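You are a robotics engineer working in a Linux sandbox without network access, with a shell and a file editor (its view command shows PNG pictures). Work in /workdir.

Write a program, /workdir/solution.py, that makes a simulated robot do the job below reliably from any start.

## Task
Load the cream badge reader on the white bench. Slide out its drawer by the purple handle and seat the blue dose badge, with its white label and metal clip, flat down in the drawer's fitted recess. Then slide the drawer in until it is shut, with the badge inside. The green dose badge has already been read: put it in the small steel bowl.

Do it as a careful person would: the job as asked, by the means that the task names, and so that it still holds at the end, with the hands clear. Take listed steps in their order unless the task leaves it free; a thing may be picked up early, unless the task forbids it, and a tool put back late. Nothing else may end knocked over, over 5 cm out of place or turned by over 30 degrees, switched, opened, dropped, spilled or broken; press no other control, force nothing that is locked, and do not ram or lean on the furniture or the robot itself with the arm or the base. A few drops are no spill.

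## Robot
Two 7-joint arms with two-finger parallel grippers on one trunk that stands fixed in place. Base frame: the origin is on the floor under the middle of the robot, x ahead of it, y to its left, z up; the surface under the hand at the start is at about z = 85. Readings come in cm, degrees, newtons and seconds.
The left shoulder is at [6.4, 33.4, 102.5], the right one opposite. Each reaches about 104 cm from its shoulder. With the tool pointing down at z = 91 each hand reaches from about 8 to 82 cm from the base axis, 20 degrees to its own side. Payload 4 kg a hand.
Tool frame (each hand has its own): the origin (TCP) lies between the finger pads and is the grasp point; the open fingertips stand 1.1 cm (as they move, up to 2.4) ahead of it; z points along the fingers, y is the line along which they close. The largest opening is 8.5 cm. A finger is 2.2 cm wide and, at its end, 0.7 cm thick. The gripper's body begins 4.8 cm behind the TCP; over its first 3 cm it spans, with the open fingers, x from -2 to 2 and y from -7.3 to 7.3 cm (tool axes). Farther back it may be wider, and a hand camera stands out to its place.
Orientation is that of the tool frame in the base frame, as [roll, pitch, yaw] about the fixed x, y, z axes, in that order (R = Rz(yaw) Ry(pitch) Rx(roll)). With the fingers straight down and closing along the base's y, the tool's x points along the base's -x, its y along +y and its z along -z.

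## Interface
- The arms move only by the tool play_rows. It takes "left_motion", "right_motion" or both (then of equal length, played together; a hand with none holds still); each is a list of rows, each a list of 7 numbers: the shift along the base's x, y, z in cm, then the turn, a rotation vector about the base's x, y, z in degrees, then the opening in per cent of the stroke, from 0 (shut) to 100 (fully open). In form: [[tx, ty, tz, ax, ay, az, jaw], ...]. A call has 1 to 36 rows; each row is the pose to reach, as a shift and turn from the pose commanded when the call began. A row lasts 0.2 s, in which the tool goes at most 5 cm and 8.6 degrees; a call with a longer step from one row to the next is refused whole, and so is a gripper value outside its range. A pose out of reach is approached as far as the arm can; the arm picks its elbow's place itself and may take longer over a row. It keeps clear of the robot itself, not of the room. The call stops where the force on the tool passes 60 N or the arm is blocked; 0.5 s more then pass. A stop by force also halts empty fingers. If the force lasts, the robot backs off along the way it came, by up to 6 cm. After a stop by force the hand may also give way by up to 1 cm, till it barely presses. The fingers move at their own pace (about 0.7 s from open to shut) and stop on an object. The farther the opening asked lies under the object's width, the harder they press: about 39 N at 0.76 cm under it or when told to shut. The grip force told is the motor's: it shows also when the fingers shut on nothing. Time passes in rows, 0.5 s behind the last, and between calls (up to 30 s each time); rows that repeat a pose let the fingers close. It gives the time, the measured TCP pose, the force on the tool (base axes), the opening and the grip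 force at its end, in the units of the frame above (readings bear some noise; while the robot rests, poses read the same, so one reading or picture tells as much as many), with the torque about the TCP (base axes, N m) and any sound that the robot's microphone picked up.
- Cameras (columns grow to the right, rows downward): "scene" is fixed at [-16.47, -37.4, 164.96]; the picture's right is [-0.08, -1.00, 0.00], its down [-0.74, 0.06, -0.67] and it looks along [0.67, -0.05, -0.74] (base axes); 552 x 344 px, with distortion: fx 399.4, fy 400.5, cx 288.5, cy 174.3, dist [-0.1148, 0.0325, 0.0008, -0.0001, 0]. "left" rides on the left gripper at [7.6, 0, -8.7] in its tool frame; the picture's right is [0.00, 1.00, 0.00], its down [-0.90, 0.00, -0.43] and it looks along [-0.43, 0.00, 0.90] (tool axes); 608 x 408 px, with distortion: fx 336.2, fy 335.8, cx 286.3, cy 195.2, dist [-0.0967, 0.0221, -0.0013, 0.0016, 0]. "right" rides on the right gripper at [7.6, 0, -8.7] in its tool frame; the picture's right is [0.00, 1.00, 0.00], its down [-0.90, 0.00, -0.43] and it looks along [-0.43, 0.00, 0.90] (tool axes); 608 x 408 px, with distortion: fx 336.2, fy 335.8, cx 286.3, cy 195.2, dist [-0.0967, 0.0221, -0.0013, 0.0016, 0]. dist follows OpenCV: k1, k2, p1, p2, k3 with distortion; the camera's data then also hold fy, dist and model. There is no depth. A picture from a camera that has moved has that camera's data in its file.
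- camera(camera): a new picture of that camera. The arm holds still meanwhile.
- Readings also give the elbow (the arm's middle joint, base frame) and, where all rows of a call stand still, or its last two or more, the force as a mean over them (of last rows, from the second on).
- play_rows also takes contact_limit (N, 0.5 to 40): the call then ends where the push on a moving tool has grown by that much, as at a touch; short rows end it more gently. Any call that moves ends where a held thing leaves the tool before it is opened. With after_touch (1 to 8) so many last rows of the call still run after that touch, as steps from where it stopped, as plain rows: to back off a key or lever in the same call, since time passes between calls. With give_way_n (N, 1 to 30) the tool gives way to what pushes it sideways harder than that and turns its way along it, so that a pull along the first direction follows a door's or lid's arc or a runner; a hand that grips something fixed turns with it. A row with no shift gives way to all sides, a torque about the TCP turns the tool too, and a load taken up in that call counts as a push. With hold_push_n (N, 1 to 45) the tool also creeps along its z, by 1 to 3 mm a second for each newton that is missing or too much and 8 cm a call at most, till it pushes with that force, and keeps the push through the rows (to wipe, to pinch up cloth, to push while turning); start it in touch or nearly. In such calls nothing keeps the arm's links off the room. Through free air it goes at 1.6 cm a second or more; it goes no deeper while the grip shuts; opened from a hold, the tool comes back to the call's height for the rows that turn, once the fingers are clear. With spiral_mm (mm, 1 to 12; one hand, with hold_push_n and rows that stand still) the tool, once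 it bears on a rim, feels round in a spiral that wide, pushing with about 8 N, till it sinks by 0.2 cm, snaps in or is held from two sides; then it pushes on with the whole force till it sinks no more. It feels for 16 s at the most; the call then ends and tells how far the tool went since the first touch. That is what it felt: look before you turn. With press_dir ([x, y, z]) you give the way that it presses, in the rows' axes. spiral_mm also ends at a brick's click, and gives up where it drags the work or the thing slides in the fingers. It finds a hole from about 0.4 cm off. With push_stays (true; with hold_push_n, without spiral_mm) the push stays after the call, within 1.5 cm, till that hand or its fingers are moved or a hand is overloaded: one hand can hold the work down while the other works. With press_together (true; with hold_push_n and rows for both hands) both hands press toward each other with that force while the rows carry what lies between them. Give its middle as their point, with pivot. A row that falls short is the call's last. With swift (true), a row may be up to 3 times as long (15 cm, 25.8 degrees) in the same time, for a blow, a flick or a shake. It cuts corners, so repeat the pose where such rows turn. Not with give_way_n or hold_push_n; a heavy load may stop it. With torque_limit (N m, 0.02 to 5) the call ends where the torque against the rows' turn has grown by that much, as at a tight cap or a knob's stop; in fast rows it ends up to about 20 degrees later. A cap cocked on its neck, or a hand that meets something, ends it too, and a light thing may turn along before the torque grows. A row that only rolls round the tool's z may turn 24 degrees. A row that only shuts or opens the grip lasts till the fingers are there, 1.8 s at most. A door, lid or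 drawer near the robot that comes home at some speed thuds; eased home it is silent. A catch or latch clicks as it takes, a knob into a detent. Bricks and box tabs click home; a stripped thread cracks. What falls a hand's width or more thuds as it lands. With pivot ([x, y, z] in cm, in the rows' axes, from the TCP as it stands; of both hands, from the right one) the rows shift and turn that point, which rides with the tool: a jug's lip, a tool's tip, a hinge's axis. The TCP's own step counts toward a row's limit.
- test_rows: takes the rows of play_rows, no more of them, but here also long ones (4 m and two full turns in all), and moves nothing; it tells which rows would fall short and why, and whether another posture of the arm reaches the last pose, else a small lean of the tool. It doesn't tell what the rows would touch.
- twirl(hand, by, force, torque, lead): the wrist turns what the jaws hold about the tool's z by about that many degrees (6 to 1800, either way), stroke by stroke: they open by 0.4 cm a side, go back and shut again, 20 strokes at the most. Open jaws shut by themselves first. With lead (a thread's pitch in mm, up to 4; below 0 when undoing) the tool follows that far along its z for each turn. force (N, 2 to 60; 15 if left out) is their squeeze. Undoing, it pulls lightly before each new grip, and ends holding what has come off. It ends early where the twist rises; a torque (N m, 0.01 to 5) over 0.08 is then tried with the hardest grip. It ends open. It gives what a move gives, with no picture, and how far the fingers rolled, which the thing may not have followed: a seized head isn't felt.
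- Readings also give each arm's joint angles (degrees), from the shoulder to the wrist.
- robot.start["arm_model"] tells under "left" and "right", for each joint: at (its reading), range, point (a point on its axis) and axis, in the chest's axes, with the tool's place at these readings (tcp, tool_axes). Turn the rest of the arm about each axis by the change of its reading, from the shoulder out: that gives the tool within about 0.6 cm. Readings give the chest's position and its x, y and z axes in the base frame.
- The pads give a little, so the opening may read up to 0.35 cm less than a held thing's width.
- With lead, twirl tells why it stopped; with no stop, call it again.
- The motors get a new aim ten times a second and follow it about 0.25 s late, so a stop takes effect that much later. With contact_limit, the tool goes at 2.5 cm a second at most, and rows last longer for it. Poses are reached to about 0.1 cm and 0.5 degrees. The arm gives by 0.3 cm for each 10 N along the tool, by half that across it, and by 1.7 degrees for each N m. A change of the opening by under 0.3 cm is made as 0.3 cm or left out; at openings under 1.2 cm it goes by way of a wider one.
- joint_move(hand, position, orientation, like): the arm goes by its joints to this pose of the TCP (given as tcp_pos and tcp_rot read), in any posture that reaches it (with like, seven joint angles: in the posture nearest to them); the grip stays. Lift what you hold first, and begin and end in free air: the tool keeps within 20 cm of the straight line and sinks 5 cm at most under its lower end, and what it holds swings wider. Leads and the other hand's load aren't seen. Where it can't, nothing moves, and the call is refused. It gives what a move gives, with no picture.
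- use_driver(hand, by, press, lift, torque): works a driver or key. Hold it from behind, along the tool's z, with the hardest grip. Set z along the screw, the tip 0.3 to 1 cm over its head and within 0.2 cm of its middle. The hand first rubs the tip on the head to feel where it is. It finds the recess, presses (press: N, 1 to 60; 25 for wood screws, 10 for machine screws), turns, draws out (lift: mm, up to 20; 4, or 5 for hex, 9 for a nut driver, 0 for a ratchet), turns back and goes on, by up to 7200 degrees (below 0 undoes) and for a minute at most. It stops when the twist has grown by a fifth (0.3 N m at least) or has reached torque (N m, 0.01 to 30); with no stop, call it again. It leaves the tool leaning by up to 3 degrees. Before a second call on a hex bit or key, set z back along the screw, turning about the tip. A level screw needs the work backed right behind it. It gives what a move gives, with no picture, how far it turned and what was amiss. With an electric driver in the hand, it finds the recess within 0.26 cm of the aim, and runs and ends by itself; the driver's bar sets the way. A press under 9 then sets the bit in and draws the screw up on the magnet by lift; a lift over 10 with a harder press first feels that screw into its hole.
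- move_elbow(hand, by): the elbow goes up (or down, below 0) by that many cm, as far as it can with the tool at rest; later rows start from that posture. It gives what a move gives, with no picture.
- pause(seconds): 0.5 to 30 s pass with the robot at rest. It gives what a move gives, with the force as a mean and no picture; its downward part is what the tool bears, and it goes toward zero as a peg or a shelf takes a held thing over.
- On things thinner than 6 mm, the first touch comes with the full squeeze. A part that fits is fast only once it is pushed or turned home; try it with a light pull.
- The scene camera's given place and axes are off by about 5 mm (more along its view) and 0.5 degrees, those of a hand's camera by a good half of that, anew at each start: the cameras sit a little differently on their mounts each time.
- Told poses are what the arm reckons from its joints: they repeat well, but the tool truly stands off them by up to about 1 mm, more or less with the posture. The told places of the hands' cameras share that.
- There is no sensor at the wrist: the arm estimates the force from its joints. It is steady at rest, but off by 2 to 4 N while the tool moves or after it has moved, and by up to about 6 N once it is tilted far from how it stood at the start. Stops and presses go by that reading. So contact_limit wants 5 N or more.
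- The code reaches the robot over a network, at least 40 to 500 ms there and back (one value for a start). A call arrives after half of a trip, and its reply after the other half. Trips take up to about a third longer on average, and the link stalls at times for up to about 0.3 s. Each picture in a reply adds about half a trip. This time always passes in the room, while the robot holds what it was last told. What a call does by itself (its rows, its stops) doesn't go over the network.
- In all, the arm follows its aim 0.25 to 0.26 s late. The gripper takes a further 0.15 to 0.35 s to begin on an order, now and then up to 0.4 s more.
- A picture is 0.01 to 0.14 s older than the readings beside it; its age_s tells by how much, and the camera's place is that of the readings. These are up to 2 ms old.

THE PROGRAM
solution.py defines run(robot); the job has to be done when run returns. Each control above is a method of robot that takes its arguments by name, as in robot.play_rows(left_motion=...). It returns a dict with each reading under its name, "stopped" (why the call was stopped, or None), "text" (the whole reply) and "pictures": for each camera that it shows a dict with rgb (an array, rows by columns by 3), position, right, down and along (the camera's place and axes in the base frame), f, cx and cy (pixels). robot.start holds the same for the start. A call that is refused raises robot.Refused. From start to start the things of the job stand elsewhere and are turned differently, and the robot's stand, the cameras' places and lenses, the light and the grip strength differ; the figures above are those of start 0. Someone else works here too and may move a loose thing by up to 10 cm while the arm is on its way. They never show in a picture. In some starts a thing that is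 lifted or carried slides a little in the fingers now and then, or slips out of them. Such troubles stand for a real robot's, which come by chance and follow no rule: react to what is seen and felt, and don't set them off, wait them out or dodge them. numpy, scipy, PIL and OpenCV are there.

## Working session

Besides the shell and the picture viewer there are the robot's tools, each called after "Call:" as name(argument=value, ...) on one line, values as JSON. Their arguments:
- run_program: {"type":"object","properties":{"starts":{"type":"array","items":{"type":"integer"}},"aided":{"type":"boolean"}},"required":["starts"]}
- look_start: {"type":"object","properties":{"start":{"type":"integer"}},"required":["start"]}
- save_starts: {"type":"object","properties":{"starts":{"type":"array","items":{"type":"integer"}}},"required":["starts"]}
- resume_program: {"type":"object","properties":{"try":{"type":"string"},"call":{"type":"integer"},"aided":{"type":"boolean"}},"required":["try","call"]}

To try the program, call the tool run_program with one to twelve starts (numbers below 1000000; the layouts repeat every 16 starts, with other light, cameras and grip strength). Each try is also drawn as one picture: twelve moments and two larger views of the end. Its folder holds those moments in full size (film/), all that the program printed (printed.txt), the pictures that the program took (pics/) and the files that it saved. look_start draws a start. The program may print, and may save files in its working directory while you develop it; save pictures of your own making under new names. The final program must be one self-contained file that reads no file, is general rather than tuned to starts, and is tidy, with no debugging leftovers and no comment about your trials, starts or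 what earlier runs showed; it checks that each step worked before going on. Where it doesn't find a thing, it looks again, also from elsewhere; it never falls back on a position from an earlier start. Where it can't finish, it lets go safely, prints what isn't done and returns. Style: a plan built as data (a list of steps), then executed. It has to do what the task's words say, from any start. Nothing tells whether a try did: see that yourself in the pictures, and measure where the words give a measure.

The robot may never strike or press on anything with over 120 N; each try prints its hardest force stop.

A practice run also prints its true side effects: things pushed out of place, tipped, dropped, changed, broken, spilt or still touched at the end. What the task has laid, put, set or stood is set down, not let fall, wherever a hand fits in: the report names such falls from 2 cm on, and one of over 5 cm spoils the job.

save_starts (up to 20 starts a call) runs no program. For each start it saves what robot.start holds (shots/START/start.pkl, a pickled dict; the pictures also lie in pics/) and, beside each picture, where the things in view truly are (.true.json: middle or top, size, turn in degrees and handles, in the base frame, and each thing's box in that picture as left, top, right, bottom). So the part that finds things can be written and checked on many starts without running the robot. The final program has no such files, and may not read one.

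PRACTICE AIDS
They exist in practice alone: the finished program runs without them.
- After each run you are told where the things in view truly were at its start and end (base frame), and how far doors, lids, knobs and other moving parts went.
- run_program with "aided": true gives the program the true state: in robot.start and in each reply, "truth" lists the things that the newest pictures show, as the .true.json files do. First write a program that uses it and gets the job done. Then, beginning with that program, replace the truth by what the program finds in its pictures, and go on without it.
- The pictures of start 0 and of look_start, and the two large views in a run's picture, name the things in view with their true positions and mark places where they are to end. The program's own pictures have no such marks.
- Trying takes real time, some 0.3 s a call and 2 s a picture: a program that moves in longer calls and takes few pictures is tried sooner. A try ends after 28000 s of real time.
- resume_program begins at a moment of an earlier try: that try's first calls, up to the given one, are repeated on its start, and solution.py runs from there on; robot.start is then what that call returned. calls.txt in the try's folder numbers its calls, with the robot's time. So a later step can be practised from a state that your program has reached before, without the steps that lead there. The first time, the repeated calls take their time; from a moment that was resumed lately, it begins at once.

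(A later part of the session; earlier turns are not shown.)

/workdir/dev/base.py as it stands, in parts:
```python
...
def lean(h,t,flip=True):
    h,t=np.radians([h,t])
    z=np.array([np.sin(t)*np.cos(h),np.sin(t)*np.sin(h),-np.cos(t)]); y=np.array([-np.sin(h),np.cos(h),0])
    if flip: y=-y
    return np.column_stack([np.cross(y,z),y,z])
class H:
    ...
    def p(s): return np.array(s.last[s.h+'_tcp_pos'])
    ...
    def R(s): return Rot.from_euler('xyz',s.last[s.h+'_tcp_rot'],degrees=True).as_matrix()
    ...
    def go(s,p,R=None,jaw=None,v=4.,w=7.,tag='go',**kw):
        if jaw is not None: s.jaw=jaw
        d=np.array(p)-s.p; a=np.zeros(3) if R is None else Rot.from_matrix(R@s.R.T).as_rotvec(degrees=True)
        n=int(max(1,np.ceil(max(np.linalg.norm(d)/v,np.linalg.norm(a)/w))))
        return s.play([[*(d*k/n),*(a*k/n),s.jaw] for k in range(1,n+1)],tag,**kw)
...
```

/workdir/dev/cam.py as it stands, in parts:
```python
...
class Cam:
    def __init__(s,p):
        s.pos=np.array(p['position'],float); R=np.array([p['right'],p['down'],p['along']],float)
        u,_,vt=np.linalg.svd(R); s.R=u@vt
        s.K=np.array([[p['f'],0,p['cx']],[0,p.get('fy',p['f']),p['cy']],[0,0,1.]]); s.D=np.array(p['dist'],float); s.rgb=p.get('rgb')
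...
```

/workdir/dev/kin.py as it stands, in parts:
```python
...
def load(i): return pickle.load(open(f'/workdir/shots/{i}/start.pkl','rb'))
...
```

View /workdir/view/a.png

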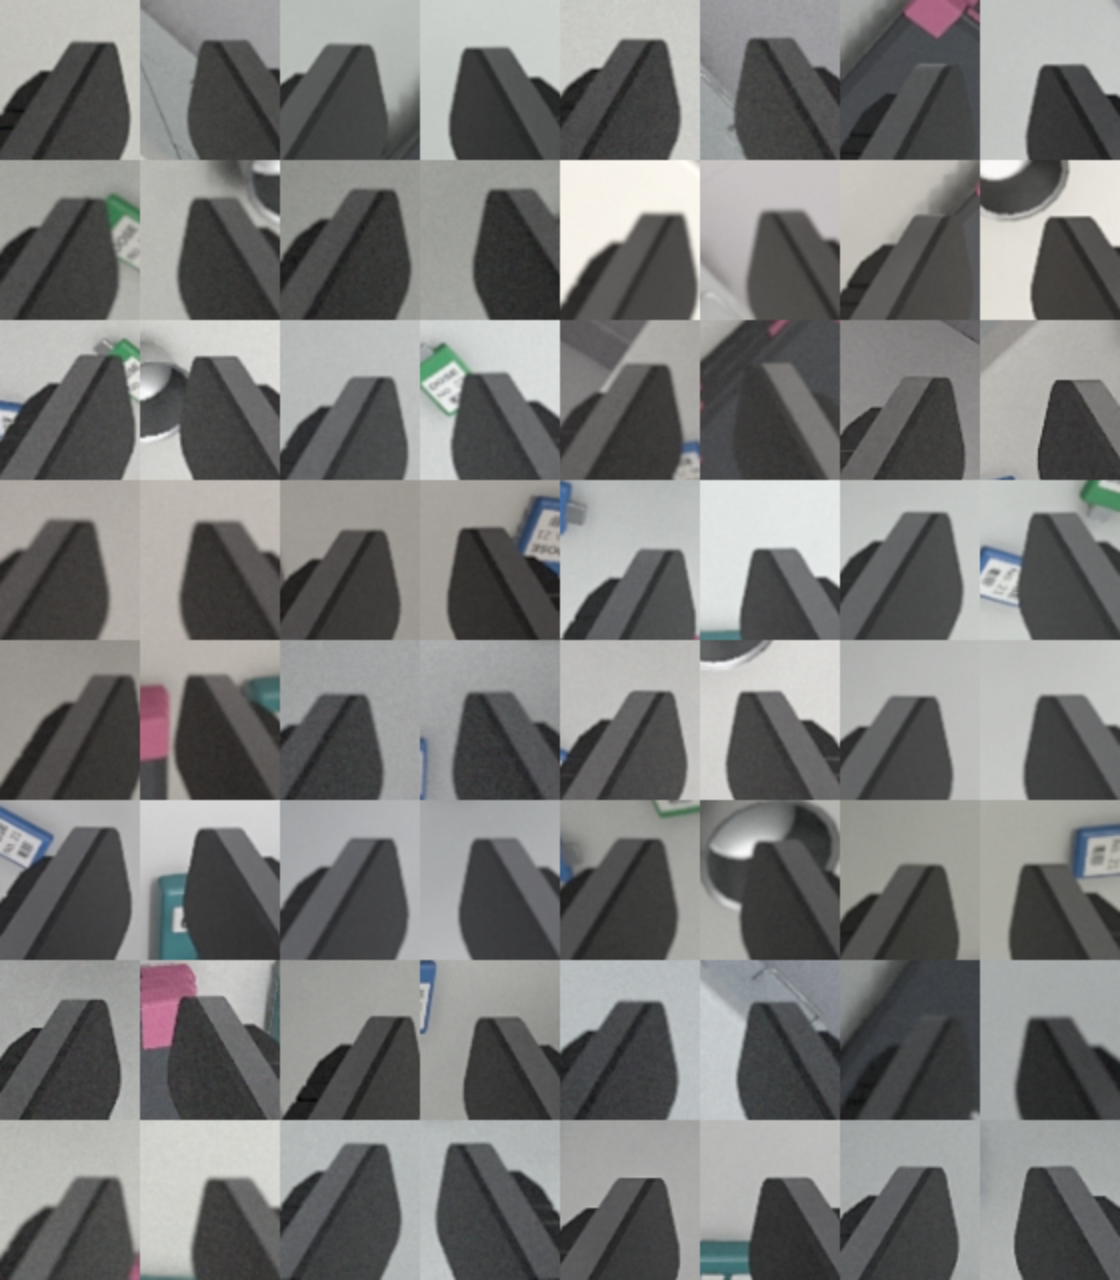

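```bash
cd /workdir; cat > dev/p0_head.py <<'EOF'
"""Load the badge reader with the blue dose badge and put the green one in the steel bowl.

Lengths are in cm, angles in degrees, forces in N; places are in the robot's base frame.
"""
from dataclasses import dataclass

import cv2
import numpy as np
from scipy.ndimage import map_coordinates
from scipy.optimize import least_squares
from scipy.spatial.transform import Rotation

UP = np.array([0.0, 0.0, 1.0])
BENCH = 85.0

# Badge frame: x towards the clip, z out of the label, origin in the middle of the coloured body.
BADGE_HALF = np.array([2.8, 1.8, 0.45])
CLIP_END, CLIP_HALF_WIDTH = 3.85, 0.66
LABEL_MIDDLE = -0.5

# Drawer frame: x into the reader, origin in the middle of the handle. Boxes are (middle, half size).
HANDLE_HEIGHT = BENCH + 3.6
HANDLE_BOX = ((0.0, 0.0, 0.0), (1.2, 1.4, 0.6))
PLATE_BOX = ((1.8, 0.0, 0.3), (0.5, 4.2, 1.8))
READER_BOX = ((13.6, 0.0, 1.9), (11.0, 9.0, 5.5))
RECESS_MIDDLE, RECESS_HALF = np.array([7.35, 0.0, -1.1]), np.array([4.2, 3.0])
TRAVEL = 9.8

BOWL_RIM, BOWL_FLOOR = BENCH + 4.4, BENCH + 0.35
RIM_OUTER, RIM_INNER = 3.63, 3.17

STROKE, FINGER_HALF_WIDTH, FINGER_THICKNESS = 8.5, 1.1, 0.7
CAMERA_ON_TOOL = np.array([7.6, 0.0, -8.7])
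HUES = {"purple": (245, 295), "blue": (200, 240), "green": (100, 162)}


# ---------------------------------------------------------------- geometry

@dataclass
class Pose:
    p: np.ndarray
    R: np.ndarray

    def __matmul__(self, other):
        return Pose(self.at(other.p), self.R @ other.R)

    def at(self, points):
        return np.asarray(points, float) @ self.R.T + self.p

    def inverse(self):
        return Pose(-self.R.T @ self.p, self.R.T)

    def moved(self, shift):
        return Pose(self.p + shift, self.R)

    def slid(self, x=0.0, y=0.0, z=0.0):
        return Pose(self.at([x, y, z]), self.R)

    @property
    def heading(self):
        return bearing(self.R[:, 0])

    @property
    def tilt(self):
        return np.degrees(np.arccos(np.clip(self.R[2, 2], -1, 1)))


def turn(x=0.0, y=0.0, z=0.0):
    return Rotation.from_rotvec([x, y, z], degrees=True).as_matrix()


def bearing(vector):
    return np.degrees(np.arctan2(vector[1], vector[0]))


def wrap(angle):
    return (angle + 180.0) % 360.0 - 180.0


def apart(a, b):
    """Distance between two places as seen from above."""
    return float(np.hypot(a[0] - b[0], a[1] - b[1]))


def corners(middle, half):
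    signs = np.array([[x, y, z] for x in (-1, 1) for y in (-1, 1) for z in (-1, 1)])
    return np.asarray(middle, float) + signs * np.asarray(half, float)


def fingertip(width):
    """How far the fingertips stand ahead of the TCP at this opening (a parallel linkage)."""
    return np.sqrt(5.72 ** 2 - (3.706 - (STROKE - width) / 2) ** 2) - 3.258

EOF
cat > dev/p1_see.py <<'EOF'

# ---------------------------------------------------------------- seeing

class View:
    """One picture with its camera; `mount` corrects the camera's told pose."""

    def __init__(self, picture, mount=None):
        u, _, vt = np.linalg.svd(np.array([picture[k] for k in ("right", "down", "along")], float).T)
        self.pose = Pose(np.array(picture["position"], float), u @ vt)
        if mount is not None:
            self.pose = self.pose @ mount
        self.f = picture["f"]
        self.K = np.array([[self.f, 0, picture["cx"]], [0, picture.get("fy", self.f), picture["cy"]], [0, 0, 1.0]])
        self.dist = np.array(picture.get("dist", np.zeros(5)), float)
        rgb = cv2.GaussianBlur(np.asarray(picture["rgb"], np.float32), (0, 0), 0.6)
        pale = rgb[np.ptp(rgb, axis=2) < 0.3 * rgb.max(axis=2) + 1]
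        white = np.median(pale[pale.sum(axis=1) >= np.percentile(pale.sum(axis=1), 60)], axis=0)
        rgb = (rgb / np.maximum(white, 1)).astype(np.float32)
        self.grey = rgb.mean(axis=2)
        self.hue, self.saturation, self.value = cv2.split(cv2.cvtColor(rgb, cv2.COLOR_RGB2HSV))
        self.size = np.array(self.grey.shape[::-1])

    def pixels(self, points, pose=None):
        """Where points show in the picture; far outside it for those that are not in front."""
        seen = (pose or self.pose).inverse().at(points)
        xy = seen[..., :2] / np.maximum(seen[..., 2:], 1e-3)
        x, y, r2 = xy[..., 0], xy[..., 1], (xy ** 2).sum(axis=-1)
        k1, k2, p1, p2, k3 = self.dist
        gain = 1 + r2 * (k1 + r2 * (k2 + r2 * k3))
        bent = np.stack([x * gain + 2 * p1 * x * y + p2 * (r2 + 2 * x * x),
                         y * gain + 2 * p2 * x * y + p1 * (r2 + 2 * y * y)], axis=-1)
        return np.where((r2 < 3)[..., None], bent * np.diag(self.K)[:2] + self.K[:2, 2], -1e3)

    def straightened(self, pixels):
        return cv2.undistortPoints(np.asarray(pixels, float).reshape(-1, 1, 2), self.K, self.dist)[:, 0]

    def on_level(self, pixels, z):
        xy = self.straightened(pixels)
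        rays = np.c_[xy, np.ones(len(xy))] @ self.pose.R.T
        return self.pose.p + rays * ((z - self.pose.p[2]) / np.minimum(rays[:, 2:], -1e-3))

    def grey_at(self, pixels):
        return map_coordinates(self.grey, [pixels[..., 1], pixels[..., 0]], order=1, mode="nearest")

    def from_above(self, layer, xs, ys, z):
        """A layer of the picture laid onto the level z (NaN where the camera does not look)."""
        grid = np.stack([*np.meshgrid(xs, ys), np.full((len(ys), len(xs)), z)], axis=-1)
        where = self.pixels(grid).astype(np.float32)
        return cv2.remap(layer, where[..., 0], where[..., 1], cv2.INTER_LINEAR, borderValue=np.nan)

    def mask(self, colour):
        low, high = HUES[colour]
        return (self.hue > low) & (self.hue < high) & (self.saturation > 0.28) & (self.value > 0.13)

    def blobs(self, colour):
        """Patches of one colour, with small gaps closed and holes filled."""
        mask = self.mask(colour).astype(np.uint8)
        closed = cv2.morphologyEx(np.pad(mask, 4), cv2.MORPH_CLOSE, np.ones((3, 3), np.uint8))[4:-4, 4:-4]
        count, labels = cv2.connectedComponents(cv2.dilate(closed, np.ones((3, 3), np.uint8)))
        found = [Blob(self, colour, (labels == i) & (closed > 0))
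                 for i in range(1, count) if mask[labels == i].sum() >= 12]
        return sorted(found, key=lambda blob: -blob.area)[:12]


class Blob:
    """A coloured patch in a view, to which solids can be fitted by their outline."""

    def __init__(self, view, colour, patch):
        self.view, self.patch = view, patch
        contours, _ = cv2.findContours(patch.astype(np.uint8), cv2.RETR_EXTERNAL, cv2.CHAIN_APPROX_NONE)
        edge = np.vstack([contour[:, 0] for contour in contours])
        self.filled = np.zeros(patch.shape, np.uint8)
        if colour == "purple":
            cv2.drawContours(self.filled, contours, -1, 1, -1)
        else:
            cv2.fillConvexPoly(self.filled, cv2.convexHull(edge), 1)
            edge = cv2.findContours(self.filled, cv2.RETR_EXTERNAL, cv2.CHAIN_APPROX_NONE)[0][0][:, 0]
        self.area = int(self.filled.sum())
        self.middle = np.argwhere(self.filled).mean(axis=0)[::-1]
        inside = np.all((edge > 1) & (edge < view.size - 2), axis=1)
        self.whole = bool(inside.all())
        self.edge = edge[inside] if inside.sum() >= 8 else edge
        self.outline = view.straightened(self.edge[::1 + len(self.edge) // 200]) * view.f

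    def misfit(self, pose, boxes, bevel=0.2):
        """Signed distance in pixels of each outline point from the outline of bevelled boxes."""
        to_camera = self.view.pose.inverse() @ pose
        gaps = []
        for middle, half in boxes:
            seen = to_camera.at(corners(middle, np.subtract(half, bevel)))
            depth = np.maximum(seen[:, 2:], 1.0)
            flat = seen[:, :2] / depth * self.view.f
            hull = flat[cv2.convexHull(flat.astype(np.float32), returnPoints=False)[:, 0]]
            side, offset = np.roll(hull, -1, axis=0) - hull, self.outline[:, None] - hull
            share = np.clip((offset * side).sum(-1) / np.maximum((side ** 2).sum(-1), 1e-9), 0, 1)
            gap = np.linalg.norm(offset - share[..., None] * side, axis=-1).min(axis=1)
            within = (side[:, 0] * offset[..., 1] - side[:, 1] * offset[..., 0] >= 0).all(axis=1)
            gaps.append(np.where(within, -gap, gap) - bevel * self.view.f / depth.mean())
        return np.min(gaps, axis=0) + 0.5

    def overlap(self, pose, boxes):
        """Shared area over joint area of this patch and the boxes' picture."""
        drawn = np.zeros_like(self.filled)
        for middle, half in boxes:
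            at = self.view.pixels(pose.at(corners(middle, np.subtract(half, 0.08))))
            cv2.fillConvexPoly(drawn, cv2.convexHull(np.int32(np.clip(at, -2e3, 2e3) * 8)), 1, shift=3)
        return (drawn & self.filled).sum() / (drawn | self.filled).sum()


LEVEL, PINCHED, FREE = (0, 1, 5), (0, 2, 4), (0, 1, 2, 3, 4, 5)
DRAWER_BOXES, BADGE_BOXES = (HANDLE_BOX, PLATE_BOX), (((0.0, 0.0, 0.0), BADGE_HALF),)


def fit(blobs, boxes, guess, freedom):
    """The pose near the guess whose outline matches the blobs best, and the mean misfit in pixels.

    `freedom` names the shifts (0 to 2) and turns (3 to 5) in the guess's own frame that may change.
    """
    def pose_of(values):
        change = np.zeros(6)
        change[list(freedom)] = values
        return guess @ Pose(change[:3], turn(*(change[3:] * 20)))

    def misfit(values):
        return np.concatenate([blob.misfit(pose_of(values), boxes) for blob in blobs])

    best = np.zeros(len(freedom))
    for loss, scale in (("soft_l1", 2.0), ("cauchy", 1.0)):
        best = least_squares(misfit, best, loss=loss, f_scale=scale, max_nfev=30, xtol=1e-4, ftol=1e-4).x
    return pose_of(best), float(np.abs(misfit(best)).mean())


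@dataclass
class Sighting:
    pose: Pose
    match: float
    blob: Blob = None


def on_worktop(place):
    return place[0] > -10 and 20 < np.hypot(place[0], place[1]) < 125


def drawers_in(view):
    """Purple patches that could be the drawer's front, the best match first."""
    found = []
    for blob in view.blobs("purple"):
        place = view.on_level(blob.middle, HANDLE_HEIGHT + 0.4)[0] - 0.4 * UP
        if on_worktop(place) and 5 < blob.area * (np.linalg.norm(place - view.pose.p) / view.f) ** 2 < 70:
            guesses = [Pose(place, turn(z=bearing(place) + swing)).slid(x=-1.0) for swing in range(-90, 91, 45)]
            poses = [fit([blob], DRAWER_BOXES, guess, LEVEL)[0] for guess in guesses]
            poses = [pose for pose in poses if abs(wrap(pose.heading - bearing(place))) < 100] or guesses
            found.append(max((Sighting(pose, blob.overlap(pose, DRAWER_BOXES), blob) for pose in poses),
                             key=lambda seen: seen.match))
    return sorted(found, key=lambda seen: -seen.match)


def badges_in(view, colour, level=BENCH):
    """Patches that could be this badge lying flat on that level, the best match first."""
    found = []
    for blob in view.blobs(colour):
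        footprint = view.on_level(blob.edge, level + BADGE_HALF[2])
        (x, y), (a, b), angle = cv2.minAreaRect(footprint[:, :2].astype(np.float32))
        if on_worktop((x, y)) and 3 < a * b < 70:
            guess = Pose(np.array([x, y, level + BADGE_HALF[2]]), turn(z=angle if a > b else angle + 90))
            pose = fit([blob], BADGE_BOXES, guess, LEVEL)[0]
            found.append(Sighting(pose, blob.overlap(pose, BADGE_BOXES), blob))
    return sorted(found, key=lambda seen: -seen.match)


def by_label(blob, pose):
    """The badge's pose with x towards its clip, or None if no label shows on its upper face."""
    label = np.argwhere((blob.filled > 0) & ~blob.patch)[:, ::-1]
    label = label[blob.view.saturation[label[:, 1], label[:, 0]] < 0.25]
    if len(label) < 0.2 * blob.area:
        return None
    lens = pose.inverse() @ blob.view.pose
    xy = blob.view.straightened(label)
    rays = np.c_[xy, np.ones(len(xy))] @ lens.R.T
    along = lens.p[0] + rays[:, 0] * (BADGE_HALF[2] - lens.p[2]) / rays[:, 2]
    middle = np.percentile(along, [3, 97]).mean()
    return pose if middle * LABEL_MIDDLE > 0 else pose @ Pose(np.zeros(3), turn(z=180))


def ring(radius, count=32):
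    angles = np.arange(count) * 2 * np.pi / count
    return radius * np.stack([np.cos(angles), np.sin(angles)], axis=1)


def around(layer, radius, step):
    """The layer's values on a ring about each of its cells, one plane for each direction."""
    return np.stack([cv2.warpAffine(layer, np.float32([[1, 0, -dx], [0, 1, -dy]]), layer.shape[::-1],
                                    borderValue=np.nan) for dx, dy in ring(radius / step)])


def bowls_in(view, middle=(55.0, 0.0), span=(55.0, 100.0), step=0.4):
    """Places where a colourless dark ring of the bowl's size stands out from the pale bench."""
    xs, ys = (np.arange(m - s, m + s, step) for m, s in zip(middle, span))
    grey = view.from_above(view.grey, xs, ys, BOWL_RIM)
    tinted = np.nan_to_num(view.from_above(view.saturation * view.value, xs, ys, BOWL_RIM)) > 0.2
    inner, outer = around(grey, RIM_INNER - 0.4, step), around(grey, RIM_OUTER + 0.5, step)
    contrast = np.nan_to_num(np.clip((outer - inner) / (outer + 0.15) / 0.35, -0.5, 1))
    contrast *= np.nan_to_num(np.clip(outer / 0.5, 0, 1))
    disc = cv2.getStructuringElement(cv2.MORPH_ELLIPSE, (2 * int(RIM_INNER / step) + 1,) * 2).astype(np.float32)
    score = contrast.mean(axis=0) - 0.5 * cv2.filter2D(tinted.astype(np.float32), -1, disc / disc.sum())
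    peaks = np.argwhere((score == cv2.dilate(score, disc.astype(np.uint8))) & (score > 0.3))
    found = [Sighting(Pose(np.array([xs[j], ys[i], BOWL_RIM]), np.eye(3)), float(score[i, j])) for i, j in peaks]
    return sorted((seen for seen in found if on_worktop(seen.pose.p)), key=lambda seen: -seen.match)


def rim_near(view, place, step=0.05):
    """The bowl's exact place from both edges of its rim, and the share of the rim that shows."""
    xs, ys = (np.arange(-5.5, 5.5, step) + value for value in place[:2])
    grey = view.from_above(view.grey, xs, ys, BOWL_RIM)
    edges = [np.nan_to_num(around(grey, radius + 0.08, step) - around(grey, radius - 0.08, step))
             for radius in (RIM_INNER, RIM_OUTER)]
    score = sum(np.sqrt(np.clip(np.abs(edge), 0, 0.2)).mean(axis=0) for edge in edges)
    score[np.hypot(*np.meshgrid(xs - place[0], ys - place[1])) > 1.3] = 0
    i, j = np.unravel_index(cv2.GaussianBlur(score, (0, 0), 1).argmax(), score.shape)
    shown = (np.maximum(np.abs(edges[0][:, i, j]), np.abs(edges[1][:, i, j])) > 0.04).mean()
    return Sighting(Pose(np.array([xs[j], ys[i], BOWL_RIM]), np.eye(3)), float(shown))


def mount_error(view, tool, width):
    """How a hand's camera sits off its told pose, from the outline of the hand's own fingertips."""
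    x, tip, points, beyond = FINGER_HALF_WIDTH, fingertip(width), [], []
    for side in (-1, 1):
        inner, outer = side * width / 2, side * (width / 2 + FINGER_THICKNESS)
        for start, end, out in (((x, inner, tip), (x, outer, tip), (0, 0, 1)),
                                ((x, inner, tip), (-x, inner, tip), (0, -side, 0)),
                                ((-x, inner, tip - 0.3), (-x, inner, tip - 3), (0, -side, 0))):
            line = np.linspace(start, end, 14)[2:-2]
            points.append(tool.at(line))
            along = np.diff(view.pixels(tool.at([start, end])), axis=0)[0]
            normal = np.array([-along[1], along[0]]) / np.linalg.norm(along)
            outward = np.diff(view.pixels(tool.at([start, np.add(start, out)])), axis=0)[0]
            beyond.append(np.tile(normal * np.sign(normal @ outward), (len(line), 1)))
    points, beyond = np.vstack(points), np.vstack(beyond)

    def step_at(pixels, gap):
        dark, pale = view.grey_at(pixels - gap * beyond), view.grey_at(pixels + gap * beyond)
        return (pale - dark) * (dark < 0.6)

    def mount_of(values):
        return Pose(values[:3], turn(*values[3:]))

    shifts = np.stack(np.meshgrid(np.arange(-20, 21), np.arange(-20, 21)), axis=-1).reshape(-1, 1, 2)
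    expected = view.pixels(points)
    expected = expected + shifts[np.clip(step_at(expected + shifts, 3.0), -0.3, 0.3).sum(axis=1).argmax()]
    offsets, values = np.arange(-6, 6.1, 0.25), np.zeros(6)
    for _ in range(2):
        steps = step_at(expected + offsets[:, None, None] * beyond, 1.0)
        edge, clear = expected + offsets[steps.argmax(axis=0), None] * beyond, steps.max(axis=0) > 0.1

        def misfit(v):
            gaps = ((view.pixels(points, view.pose @ mount_of(v)) - edge) * beyond).sum(axis=1)
            return np.r_[gaps[clear], v[:3] / 0.3, v[3:] / 0.25]

        values = least_squares(misfit, values, loss="soft_l1").x
        expected = view.pixels(points, view.pose @ mount_of(values))
    agreeing = (np.abs(misfit(values)[:-6]) < 1.2).sum() / len(points)
    return mount_of(values), float(agreeing)

EOF
cat > dev/t_cal.py <<'EOF'
import sys,pickle,json,time
exec(open('/workdir/dev/p0_head.py').read()+open('/workdir/dev/p1_see.py').read())
def tool(r,h): return Pose(np.array(r[h+'_tcp_pos']),Rotation.from_euler('xyz',r[h+'_tcp_rot'],degrees=True).as_matrix())
def rv(R): return Rotation.from_matrix(R).as_rotvec(degrees=True)
if __name__=='__main__':
    np.set_printoptions(precision=2,suppress=True)
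    A=[]
    for i in range(16):
        s=pickle.load(open(f'/workdir/shots/{i}/start.pkl','rb'))
        for h in('left','right'):
            m,q=mount_error(View(s['pictures'][h]),tool(s,h),s[h+'_width']); print(i,h,m.p,rv(m.R),round(q,2)); A.append(np.r_[m.p,rv(m.R)])
    print(np.mean(A,0),np.std(A,0))
    for f in ['002_start0/v0','002_start0/v1','002_start0/v4','002_start0/v9','003_start0/b0','003_start0/b2','003_start0/f42_30','003_start0/f65_45']:
        s=pickle.load(open(f'/workdir/runs/{f}.pkl','rb')); h='right'
        m,q=mount_error(View(s['pictures'][h]),tool(s,h),s[h+'_width']); print(f,s[h+'_width'],m.p,rv(m.R),round(q,2))
EOF
time python3 dev/t_cal.py
```

```text
0 left [-0.26  0.27  0.05] [ 1.74 -0.    0.13] 0.53
0 right [ 0.01 -0.08  0.16] [ 0.14  0.89 -0.12] 0.65
1 left [-0.05  0.12 -0.08] [0.9  0.01 0.13] 0.53
1 right [-0.19 -0.42  0.19] [0.25 0.44 0.38] 0.35
2 left [-0.08  0.07  0.1 ] [ 0.37 -0.09  0.01] 0.53
2 right [-0.15  0.5   0.21] [ 1.25 -0.04 -0.03] 0.57
3 left [-0.35 -0.02 -0.22] [ 1.42 -0.03  0.19] 0.48
3 right [-0.29 -0.2   0.32] [0.28 0.39 0.05] 0.48
4 left [-0.32  0.05 -0.15] [ 0.15 -0.2  -0.73] 0.63
4 right [ 0.06 -0.27 -0.29] [ 0.3  -0.03  0.38] 0.6
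5 left [-0.16 -0.14  0.15] [ 0.26 -0.51 -1.17] 0.43
5 right [-0.6  -0.48 -0.61] [0.05 0.03 0.09] 0.5
6 left [-0.01  0.46  0.28] [ 2.38 -0.01 -0.13] 0.58
6 right [ 0.16 -0.04 -0.18] [0.77 0.07 0.25] 0.52
7 left [-0.24 -0.55 -0.33] [ 0.51 -0.04  0.08] 0.63
7 right [ 0.03  0.16 -0.03] [0.31 0.16 0.11] 0.55
8 left [-0.34  0.04 -0.8 ] [ 0.43 -0.01  0.12] 0.52
8 right [ 0.22 -0.03  0.4 ] [0.84 0.29 0.48] 0.53
9 left [-0.04 -0.2  -0.41] [ 0.66 -0.02 -0.08] 0.57
9 right [-0.36 -0.43 -0.76] [0.05 0.02 0.09] 0.5
10 left [-0.23  0.24 -0.08] [ 0.55 -0.04  0.01] 0.58
10 right [ 0.01  0.08 -0.05] [ 0.46 -0.05  0.08] 0.53
11 left [-0.03  0.04  0.27] [ 0.3  -0.2  -0.12] 0.45
11 right [ 0.16 -0.13 -0.16] [1.62 0.05 0.06] 0.52
12 left [ 0.01  0.02 -0.29] [ 0.41 -0.02  0.24] 0.62
12 right [-0.26 -0.24 -0.44] [ 0.8  -0.05 -0.05] 0.47
13 left [-0.11  0.24  0.07] [ 1.54 -0.01 -0.05] 0.55
13 right [-0.05 -0.36 -0.18] [0.14 0.27 0.22] 0.43
14 left [-0.3 -0.   0. ] [ 1.79 -0.08 -0.11] 0.55
14 right [ 0.26  0.29 -0.52] [0.36 0.06 0.04] 0.52
15 left [-0.16  0.1   0.26] [ 2.06 -0.01  0.18] 0.53
15 right [0.09 0.07 0.01] [0.93 0.04 0.12] 0.58
[-0.11 -0.03 -0.1   0.75  0.04  0.03] [0.19 0.25 0.31 0.63 0.23 0.3 ]Traceback (most recent call last):
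  File "/workdir/dev/t_cal.py", line 15, in <module>
    m,q=mount_error(View(s['pictures'][h]),tool(s,h),s[h+'_width']); print(f,s[h+'_width'],m.p,rv(m.R),round(q,2))
                                           ~~~~^^^^^
  File "/workdir/dev/t_cal.py", line 3, in tool
    def tool(r,h): return Pose(np.array(r[h+'_tcp_pos']),Rotation.from_euler('xyz',r[h+'_tcp_rot'],degrees=True).as_matrix())
                                        ~^^^^^^^^^^^^^^
KeyError: 'right_tcp_pos'

real	0m3.404s
user	0m3.097s
sys	0m0.281s
```

```bash
cd /workdir; cat > dev/m3.py <<'EOF'
exec(open('/workdir/dev/t_cal.py').read().split("if __name__")[0])
s=pickle.load(open('/workdir/runs/003_start0/b1.pkl','rb')); print({k:v for k,v in s.items() if k not in('pictures','truth')})
def tool_of(p):
    v=View(p); Rc=np.array([[0,1,0],[-0.903,0,-0.43],[-0.43,0,0.903]]).T
    u,_,vt=np.linalg.svd(Rc); return v.pose@Pose(CAMERA_ON_TOOL,u@vt).inverse()
s0=pickle.load(open('/workdir/shots/0/start.pkl','rb'))
for i in range(4):
  s0=pickle.load(open(f'/workdir/shots/{i}/start.pkl','rb'))
  for h in('left','right'):
    c=tool(s0,h).inverse()@View(s0['pictures'][h]).pose; print(c.p.round(3),c.R.T.round(4).tolist())
ims=[]
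for f,w in (('003_start0/b1',8.5),('003_start0/f42_30',3.55)):
    s=pickle.load(open(f'/workdir/runs/{f}.pkl','rb')); p=s['pictures']['right']; v=View(p); T=tool_of(p)
    m,q=mount_error(v,T,w); v=View(p,m)
    im=cv2.resize((255*(p['rgb'][:,:,::-1]/255.)**.6).astype(np.uint8),None,fx=4,fy=4,interpolation=cv2.INTER_CUBIC)
    for sd in(-1,1):
        c=corners((0,sd*(w/2+.35),fingertip(w)-1.875),(1.1,.35,1.875))
        for i,j in [(0,1),(2,3),(4,5),(6,7),(0,2),(1,3),(4,6),(5,7),(0,4),(1,5),(2,6),(3,7)]:
            cv2.polylines(im,[((v.pixels(T.at(np.linspace(c[i],c[j],9)))*4+1.5)*16).astype(np.int32)],False,(0,255,255),1,cv2.LINE_AA,4)
    xs=(60,370) if w>8 else (150,280)
    ims.append(np.hstack([im[880:1600,4*x:4*x+520] for x in xs]))
cv2.imwrite('/workdir/view/a.png',np.vstack(ims))
EOF
python3 dev/m3.py
```

```text
{'stopped': None, 'text': 'taken', 'taken': ''}
[ 7.58  0.19 -8.67] [[-0.0007, 1.0, 0.0002], [-0.9029, -0.0005, -0.4298], [-0.4298, -0.0005, 0.9029]]
[ 7.62   0.057 -8.64 ] [[-0.0009, 1.0, 0.0013], [-0.9028, -0.0003, -0.4301], [-0.4301, -0.0016, 0.9028]]
[ 7.53   0.185 -8.64 ] [[-0.0007, 1.0, 0.0005], [-0.903, -0.0004, -0.4296], [-0.4296, -0.0008, 0.903]]
[ 7.63   0.045 -8.68 ] [[-0.0002, 1.0, 0.0002], [-0.9028, -0.0001, -0.43], [-0.43, -0.0002, 0.9028]]
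[ 7.57   0.233 -8.65 ] [[-0.0013, 1.0, 0.0004], [-0.9032, -0.0011, -0.4293], [-0.4293, -0.0009, 0.9032]]
[ 7.67   0.023 -8.65 ] [[-0.0011, 1.0, -0.0], [-0.903, -0.001, -0.4297], [-0.4297, -0.0004, 0.903]]
[ 7.55   0.185 -8.64 ] [[0.0012, 1.0, -0.0019], [-0.903, 0.0002, -0.4297], [-0.4297, 0.0023, 0.903]]
[ 7.63  0.06 -8.68] [[0.0017, 1.0, -0.0014], [-0.9034, 0.0009, -0.4288], [-0.4288, 0.002, 0.9034]]
```

View /workdir/view/a.png

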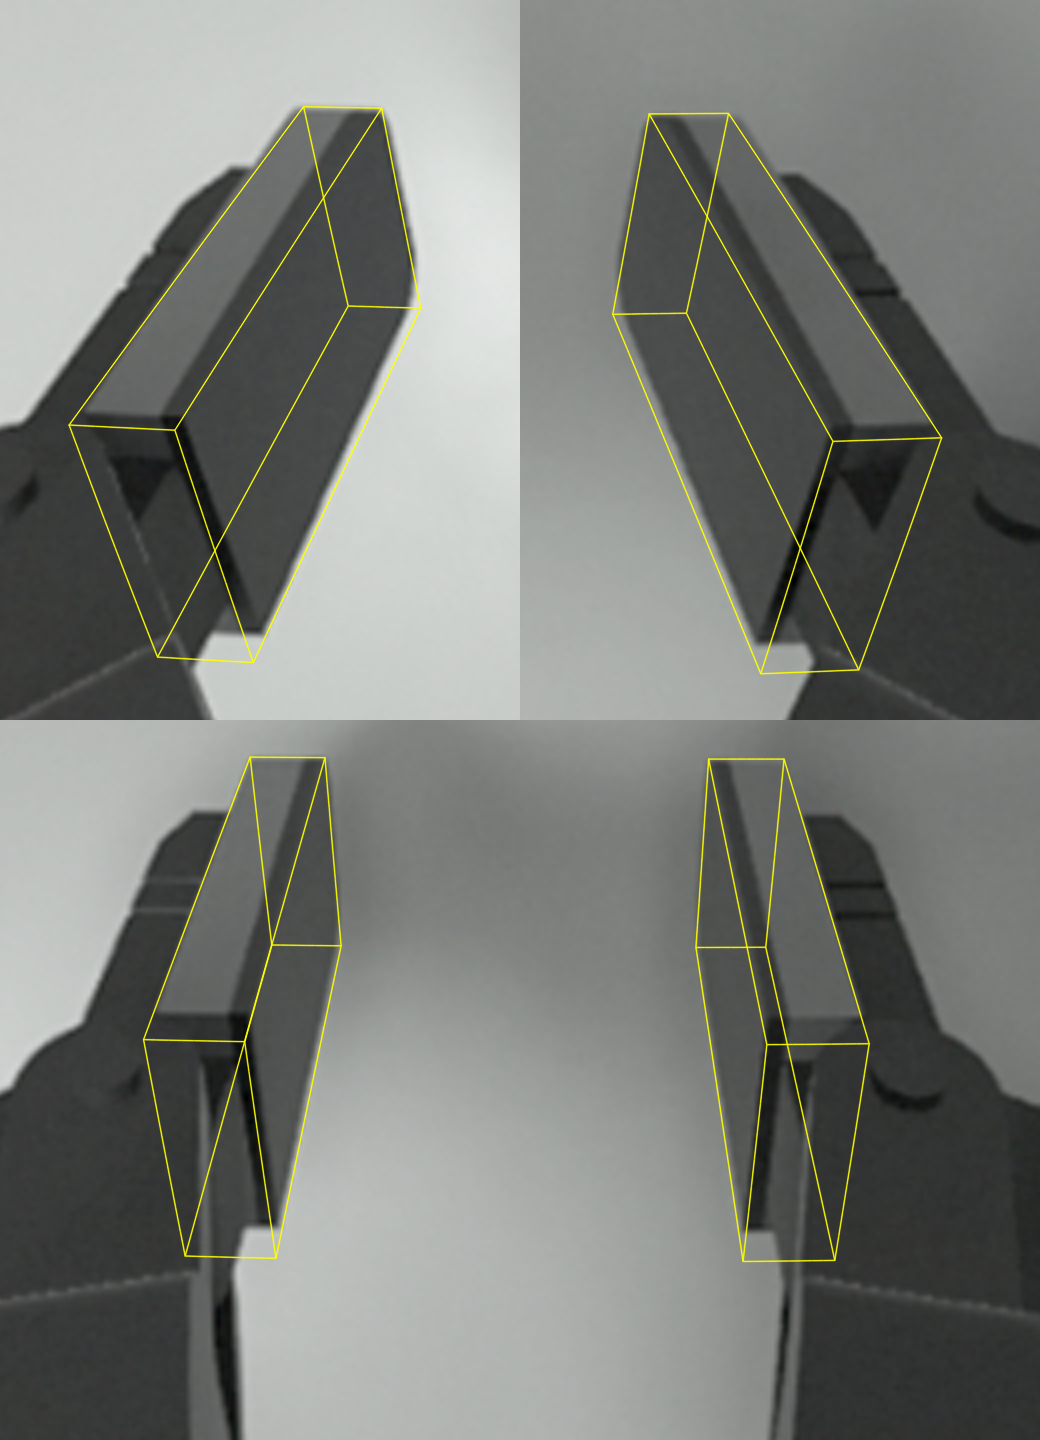

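```bash
cd /workdir; cat > dev/m4.py <<'EOF'
exec(open('/workdir/dev/t_cal.py').read().split("if __name__")[0])
np.set_printoptions(precision=3,suppress=True)
def lines(sh,width):
    xt,dtip,xl,di,do=sh; tip=fingertip(width); L=[]
    for side in(-1,1):
        inner,outer=side*(width/2+di),side*(width/2+do)
        for a,b,out in (((xt,inner+side*.15,tip),(xt,outer-side*.15,tip),(0,0,1)),
                        ((0.7,inner,tip+dtip),(-0.5,inner,tip+dtip),(0,-side,0)),
                        ((-xl,inner,tip-.7),(-xl,inner,tip-3.2),(0,-side,0)),
                        ((xt,outer,tip-.3),(xt,outer,tip-.8),(0,side,0))):
            L.append((np.linspace(a,b,8),np.array(out)))
    return L
def edges(view,T,L,pose,search):
    pts=T.at(np.vstack([l for l,_ in L])); N=[]
    for l,out in L:
        px=view.pixels(T.at([l[0],l[-1],l[0]+out]),pose); al=px[1]-px[0]; n=np.array([-al[1],al[0]])/np.linalg.norm(al)
        N.append(np.tile(n*np.sign(n@(px[2]-px[0])),(8,1)))
    N=np.vstack(N); ex=view.pixels(pts,pose)
    st=lambda p,g:(view.grey_at(p+g*N)-view.grey_at(p-g*N))*(view.grey_at(p-g*N)<.6)
    if search:
        sh=np.stack(np.meshgrid(np.arange(-20,21),np.arange(-20,21)),-1).reshape(-1,1,2)
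        ex=ex+sh[np.clip(st(ex+sh,3.),-.3,.3).sum(1).argmax()]
    o=np.arange(-6,6.1,.125); S=st(ex+o[:,None,None]*N,1.)
    return ex+o[S.argmax(0),None]*N,N,S.max(0)>.12
D=[]
for i in range(16):
    s=pickle.load(open(f'/workdir/shots/{i}/start.pkl','rb'))
    for h in('left','right'): D.append((View(s['pictures'][h]),tool(s,h),s[h+'_width']))
sh=np.array([1.05,0,1.0,0,.7]); M=np.zeros((32,6)); mo=lambda v:Pose(v[:3],turn(*v[3:]))
from scipy.sparse import lil_matrix
for it in range(2):
    E=[edges(v,T,lines(sh,w),v.pose@mo(M[k]),it==0) for k,(v,T,w) in enumerate(D)]
    def res(x):
        r=[]; m=x[5:].reshape(-1,6)
        for k,(v,T,w) in enumerate(D):
            pts=T.at(np.vstack([l for l,_ in lines(x[:5],w)])); e,N,ok=E[k]
            r.append(np.r_[((v.pixels(pts,v.pose@mo(m[k]))-e)*N).sum(1)*ok/.5,m[k,:3]/.25,m[k,3:]/.25])
        return np.concatenate(r)
    Sp=lil_matrix((32*70,5+192)); Sp[:,:5]=1
    for k in range(32): Sp[70*k:70*k+70,5+6*k:11+6*k]=1
    r=least_squares(res,np.r_[sh,M.ravel()],jac_sparsity=Sp,loss='soft_l1',max_nfev=60); sh=r.x[:5]; M=r.x[5:].reshape(-1,6)
    R=res(r.x).reshape(32,70)[:,:64]*.5
    print(sh,np.median(R.reshape(32,8,8),axis=(0,2)),np.abs(R).mean()); print(M[0::2].mean(0),M[1::2].mean(0),M.std(0))
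print(M[:6])
print(np.array([(T.inverse()@v.pose).p for v,T,w in D]).reshape(16,6))
EOF
time python3 dev/m4.py
```

```text
[0.931 0.175 1.158 0.018 0.756] [0.    0.    0.    0.007 0.    0.    0.    0.   ] 0.3325557844261344
[-0.192 -0.006  0.029  0.083 -0.04  -0.086] [ 0.027 -0.074  0.028 -0.074  0.057  0.082] [0.183 0.21  0.207 0.304 0.332 0.276]
[0.897 0.235 1.242 0.053 0.768] [ 0.     0.     0.     0.02  -0.008  0.     0.     0.   ] 0.23858043874643586
[-0.181  0.004  0.005 -0.014 -0.057 -0.015] [ 0.026 -0.059  0.015 -0.125  0.07   0.096] [0.179 0.208 0.244 0.282 0.36  0.238]
[[-0.32   0.108  0.229  0.058  0.204  0.103]
 [ 0.21   0.076  0.351 -0.02   0.175 -0.187]
 [-0.056  0.094  0.046 -0.039  0.064  0.142]
 [-0.14  -0.312  0.115  0.026 -0.019  0.205]
 [-0.112  0.176  0.205  0.067  0.007  0.049]
 [-0.145  0.407  0.357 -0.049 -0.085 -0.022]]
[[ 7.58   0.19  -8.67   7.62   0.057 -8.64 ]
 [ 7.53   0.185 -8.64   7.63   0.045 -8.68 ]
 [ 7.57   0.233 -8.65   7.67   0.023 -8.65 ]
 [ 7.55   0.185 -8.64   7.63   0.06  -8.68 ]
 [ 7.585  0.195 -8.674  7.645  0.053 -8.673]
 [ 7.57   0.227 -8.63   7.64   0.06  -8.67 ]
 [ 7.555  0.172 -8.624  7.64   0.025 -8.69 ]
 [ 7.545  0.195 -8.653  7.62   0.01  -8.64 ]
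 [ 7.56   0.21  -8.58   7.63   0.014 -8.66 ]
 [ 7.575  0.183 -8.667  7.625  0.04  -8.653]
 [ 7.58   0.177 -8.67   7.65   0.04  -8.68 ]
 [ 7.575  0.18  -8.657  7.625  0.04  -8.653]
 [ 7.57   0.21  -8.62   7.615  0.062 -8.657]
 [ 7.585  0.23  -8.643  7.64   0.021 -8.69 ]
 [ 7.56   0.18  -8.63   7.63   0.05  -8.67 ]
 [ 7.58   0.175 -8.62   7.65   0.06  -8.65 ]]
real	0m11.657s
user	0m11.543s
sys	0m0.324s
```

```bash
cd /workdir; python3 - <<'EOF'
s=open('dev/m4.py').read()
s=s.replace("xt,dtip,xl,di,do=sh;","xt,dtip,xl,di,do=sh; di=0;")
s=s.replace("D.append((View(s['pictures'][h]),tool(s,h),s[h+'_width']))","D.append((View(s['pictures'][h]),View(s['pictures'][h]).pose@Pose(np.array([7.6,0,-8.7]),turn(y=-25.46)@turn(z=90)).inverse(),8.5))")
s=s.replace("range(2):\n    E","range(3):\n    E").replace("print(np.array([(T.inv","#")
s+="print((turn(y=-25.46)@turn(z=90)).T)\n"
open('dev/m4.py','w').write(s)
EOF
python3 dev/m4.py
cat > dev/ex3.py <<'EOF'
def run(robot):
    for hand in('left','right'):
        a=H(robot,hand); s=1 if hand=='left' else -1
        for p,h,t in (((45,s*30,112),s*-90,0),((50,s*30,105),0,0),((65,s*30,105),0,40),((55,s*25,105),s*70,30)):
            a.go(p,lean(h,t)); 
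            for k in range(2):
                if k: a.last=robot.pause(seconds=1)
                c=robot.camera(camera=hand)['pictures'][hand]
                Rc=np.array([c['right'],c['down'],c['along']]).T
                nominal=a.p+a.R@[7.6,0,-8.68]
                N=Rot.from_rotvec([0,-25.46,0],degrees=True).as_matrix()@Rot.from_rotvec([0,0,90],degrees=True).as_matrix()
                print('   OFF',hand,h,t,'err',(a.p-p).round(2),'base',(c['position']-nominal).round(2),'tool',(a.R.T@(c['position']-nominal)).round(2),Rot.from_matrix(Rc@(a.R@N).T).as_rotvec(degrees=True).round(2))
        a.go((35,s*42,117),lean(0,0))
EOF
cat dev/base.py dev/ex3.py > solution.py
```

```text
[0.937 0.121 1.098 0.    0.764] [0.    0.    0.    0.021 0.001 0.    0.    0.008] 0.27814365505537963
[-0.006 -0.019  0.051  0.039  0.073 -0.066] [ 0.049 -0.122  0.042 -0.061  0.252  0.059] [0.132 0.207 0.211 0.248 0.429 0.256]
[0.89  0.101 1.13  0.    0.774] [0.    0.    0.    0.011 0.    0.    0.    0.   ] 0.24808752532158765
[ 0.003  0.015  0.038  0.012  0.055 -0.03 ] [ 0.059 -0.091  0.038 -0.089  0.215  0.069] [0.135 0.21  0.237 0.225 0.391 0.249]
[0.914 0.133 1.128 0.    0.757] [ 0.     0.     0.     0.    -0.001  0.     0.     0.   ] 0.24588474387474007
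[ 0.001 -0.005  0.067 -0.01   0.066 -0.035] [ 0.063 -0.102  0.066 -0.072  0.197  0.067] [0.134 0.21  0.235 0.236 0.381 0.248]
[[-0.1    0.115  0.28   0.13   0.054  0.153]
 [ 0.262  0.009  0.415 -0.094  0.086 -0.195]
 [ 0.12   0.115  0.184 -0.04   0.051  0.164]
 [-0.084 -0.37   0.189 -0.037 -0.029  0.279]
 [ 0.094  0.164  0.297  0.081  0.06   0.093]
 [-0.139  0.307  0.407 -0.055 -0.039  0.019]]
[[ 0.     1.     0.   ]
 [-0.903  0.    -0.43 ]
 [-0.43   0.     0.903]]
```

Call:
run_program(starts=[15], aided=true)

```text
start 15: the program ran to its end; ended at 52 s after 34 calls; force stops 0; side effects: none; picture: runs/004_start15/film.png
truly, at the start (base frame, cm): badge reader drawer middle [88.8, -34.1, 88.0], slid to 0.0 (shut 0.0, open 10.0); blue dose badge middle [60.8, -22.8, 85.4], turned -82.0 degrees; badge reader bay top [91.4, -34.1, 87.5], turned -92.0 degrees; green dose badge middle [50.8, -18.7, 85.4], turned 38.0 degrees; steel gallipot middle [54.0, -4.0, 87.2], turned -60.0 degrees; right top view marker middle [72.3, -47.8, 85.3], turned -82.0 degrees; gauge zero key middle [74.1, 19.0, 87.4], slid to -0.0 (shut 0.0, open 0.3); gauge power key middle [74.2, 21.3, 87.4], slid to -0.0 (shut 0.0, open 0.3); left top view marker middle [72.1, -53.8, 85.3], turned -107.0 degrees
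truly, at the end (base frame, cm): badge reader drawer middle [88.8, -34.1, 88.0], slid to 0.0 (shut 0.0, open 10.0); blue dose badge middle [60.8, -22.8, 85.4], turned -82.0 degrees; green dose badge middle [50.8, -18.7, 85.4], turned 38.0 degrees; steel gallipot middle [54.0, -4.0, 87.2], turned -60.0 degrees
truly, parts that move: badge reader drawer slides from 0 (shut) to 100 (open) mm: 0 at the start, 0 to 0 on the way, 0 at the end; gauge zero key slides from 0 (shut) to 3 (open) mm: -0 at the start, -0 to -0 on the way, -0 at the end; gauge power key slides from 0 (shut) to 3 (open) mm: -0 at the start, -0 to -0 on the way, -0 at the end; badge read key slides from 0 (shut) to 3 (open) mm: -0 at the start, -0 to -0 on the way, -0 at the end; badge clear key slides from 0 (shut) to 3 (open) mm: -0 at the start, -0 to -0 on the way, -0 at the end
 allow a turn about the tool's z of"] []
   OFF left 70 30 err [-0.03  0.    0.04] base [ 0.22 -0.1  -0.07] tool [-0.05  0.24  0.05] [-0.1   0.11 -0.11]
   OFF left 70 30 err [ 0.   -0.03  0.02] base [ 0.17 -0.07 -0.03] tool [-0.02  0.19  0.03] [-0.04 -0.    0.  ]
go t 25.8 p [34.92, 42.05, 116.99] rot [179.9, -0.4, 0.0] F [0.6, -1.7, 1.5] T [0.26, 0.18, -0.05] w 8.53 g 0.2 q [77.6, -19.4, 68.9, 86.9, 18.3, 99.4, -6.6] stop None ["left joints allow a turn about the tool's z of"] []
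go t 29.2 p [44.96, -29.92, 112.02] rot [-179.8, 0.1, 89.9] F [0.9, 0.0, 0.1] T [0.07, 0.14, 0.03] w 8.53 g 0.1 q [-35.1, 17.7, -55.5, 79.6, 14.6, 90.4, 70.8] stop None ["right joints allow a turn about the tool's z of"] []
   OFF right 90 0 err [-0.04  0.08  0.02] base [ 0.04 -0.02 -0.05] tool [-0.01  0.04  0.05] [-0.12  0.03  0.05]
   OFF right 90 0 err [-0.03  0.03 -0.01] base [ 0.03  0.02 -0.03] tool [0.02 0.03 0.03] [-0.12  0.03  0.01]
go t 35.3 p [50.02, -30.03, 104.96] rot [179.9, -0.2, 0.1] F [0.9, 0.7, 0.8] T [-0.17, 0.07, 0.15] w 8.53 g 0.0 q [-18.8, 21.7, -33.2, 82.7, 12.1, 79.0, -14.8] stop None ["right joints allow a turn about the tool's z of"] []
   OFF right 0 0 err [ 0.02 -0.03 -0.04] base [ 0.07 -0.05  0.03] tool [ 0.07  0.05 -0.03] [-0.11  0.04 -0.14]
   OFF right 0 0 err [ 0.04 -0.04 -0.03] base [ 0.04 -0.02 -0.01] tool [0.04 0.02 0.01] [-0.12  0.07  0.03]
go t 40.3 p [64.99, -29.98, 105.05] rot [179.7, -39.5, 0.2] F [-0.7, -1.4, 1.0] T [0.11, 0.12, 0.16] w 8.53 g 0.0 q [-14.8, 17.6, -24.9, 100.3, 26.9, 26.4, -26.6] stop None ["right joints allow a turn about the tool's z of"] []
   OFF right 0 40 err [-0.01  0.02  0.05] base [ 0.02 -0.03  0.01] tool [0.02 0.03 0.  ] [-0.07 -0.09  0.01]
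   OFF right 0 40 err [-0.01  0.    0.04] base [ 0.04 -0.03  0.02] tool [0.04 0.03 0.01] [-0.07 -0.01 -0.01]
go t 46.1 p [54.96, -24.91, 105.02] rot [-179.6, -30.2, -70.1] F [1.3, -1.4, -0.8] T [0.1, 0.14, 0.05] w 8.53 g 0.1 q [28.8, 26.4, 2.2, 79.0, 29.6, 79.6, -103.5] stop None ["right joints allow a turn about the tool's z of"] []
   OFF right -70 30 err [-0.04  0.09  0.02] base [ 0.05 -0.06 -0.03] tool [ 0.04 -0.02  0.07] [-0.07  0.14  0.06]
   OFF right -70 30 err [-0.03  0.08  0.  ] base [ 0.03 -0.07 -0.  ] tool [ 0.06 -0.    0.04] [-0.03  0.06 -0.05]
go t 52.0 p [34.98, -42.04, 116.97] rot [-180.0, -0.1, -0.2] F [1.5, 0.2, 0.1] T [-0.09, 0.23, 0.12] w 8.53 g 0.0 q [-4.4, -1.6, 12.7, 85.4, 0.4, 96.1, 16.9] stop None ["right joints allow a turn about the tool's z of"] []
```

```bash
cd /workdir; grep "OFF left" runs/004_start15/printed.txt; ls dev
```

```text
   OFF left -90 0 err [-0.05  0.   -0.01] base [-0.2   0.09 -0.01] tool [-0.09  0.2   0.01] [ 0.02 -0.04 -0.14]
   OFF left -90 0 err [-0.03  0.02  0.  ] base [-0.2   0.06 -0.03] tool [-0.05  0.2   0.03] [-0.06 -0.01 -0.  ]
   OFF left 0 0 err [ 0.04 -0.02 -0.05] base [-0.08 -0.21 -0.03] tool [-0.08  0.21  0.03] [-0.12  0.02 -0.11]
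   OFF left 0 0 err [ 0.02 -0.02 -0.03] base [-0.06 -0.2  -0.03] tool [-0.06  0.2   0.03] [-0.03  0.01  0.05]
   OFF left 0 40 err [ 0.04  0.05 -0.03] base [-0.09 -0.23 -0.02] tool [-0.09  0.23 -0.04] [-0.1  -0.21 -0.03]
   OFF left 0 40 err [0.03 0.01 0.02] base [-0.03 -0.2  -0.04] tool [-0.05  0.2   0.01] [-0.09 -0.03 -0.04]
   OFF left 70 30 err [-0.03  0.    0.04] base [ 0.22 -0.1  -0.07] tool [-0.05  0.24  0.05] [-0.1   0.11 -0.11]
   OFF left 70 30 err [ 0.   -0.03  0.02] base [ 0.17 -0.07 -0.03] tool [-0.02  0.19  0.03] [-0.04 -0.    0.  ]
base.py
cam.py
ex1.py
ex2.py
ex3.py
kin.py
m1.py
m2.py
m3.py
m4.py
mont.py
p0_head.py
p1_see.py
t_cal.py
```

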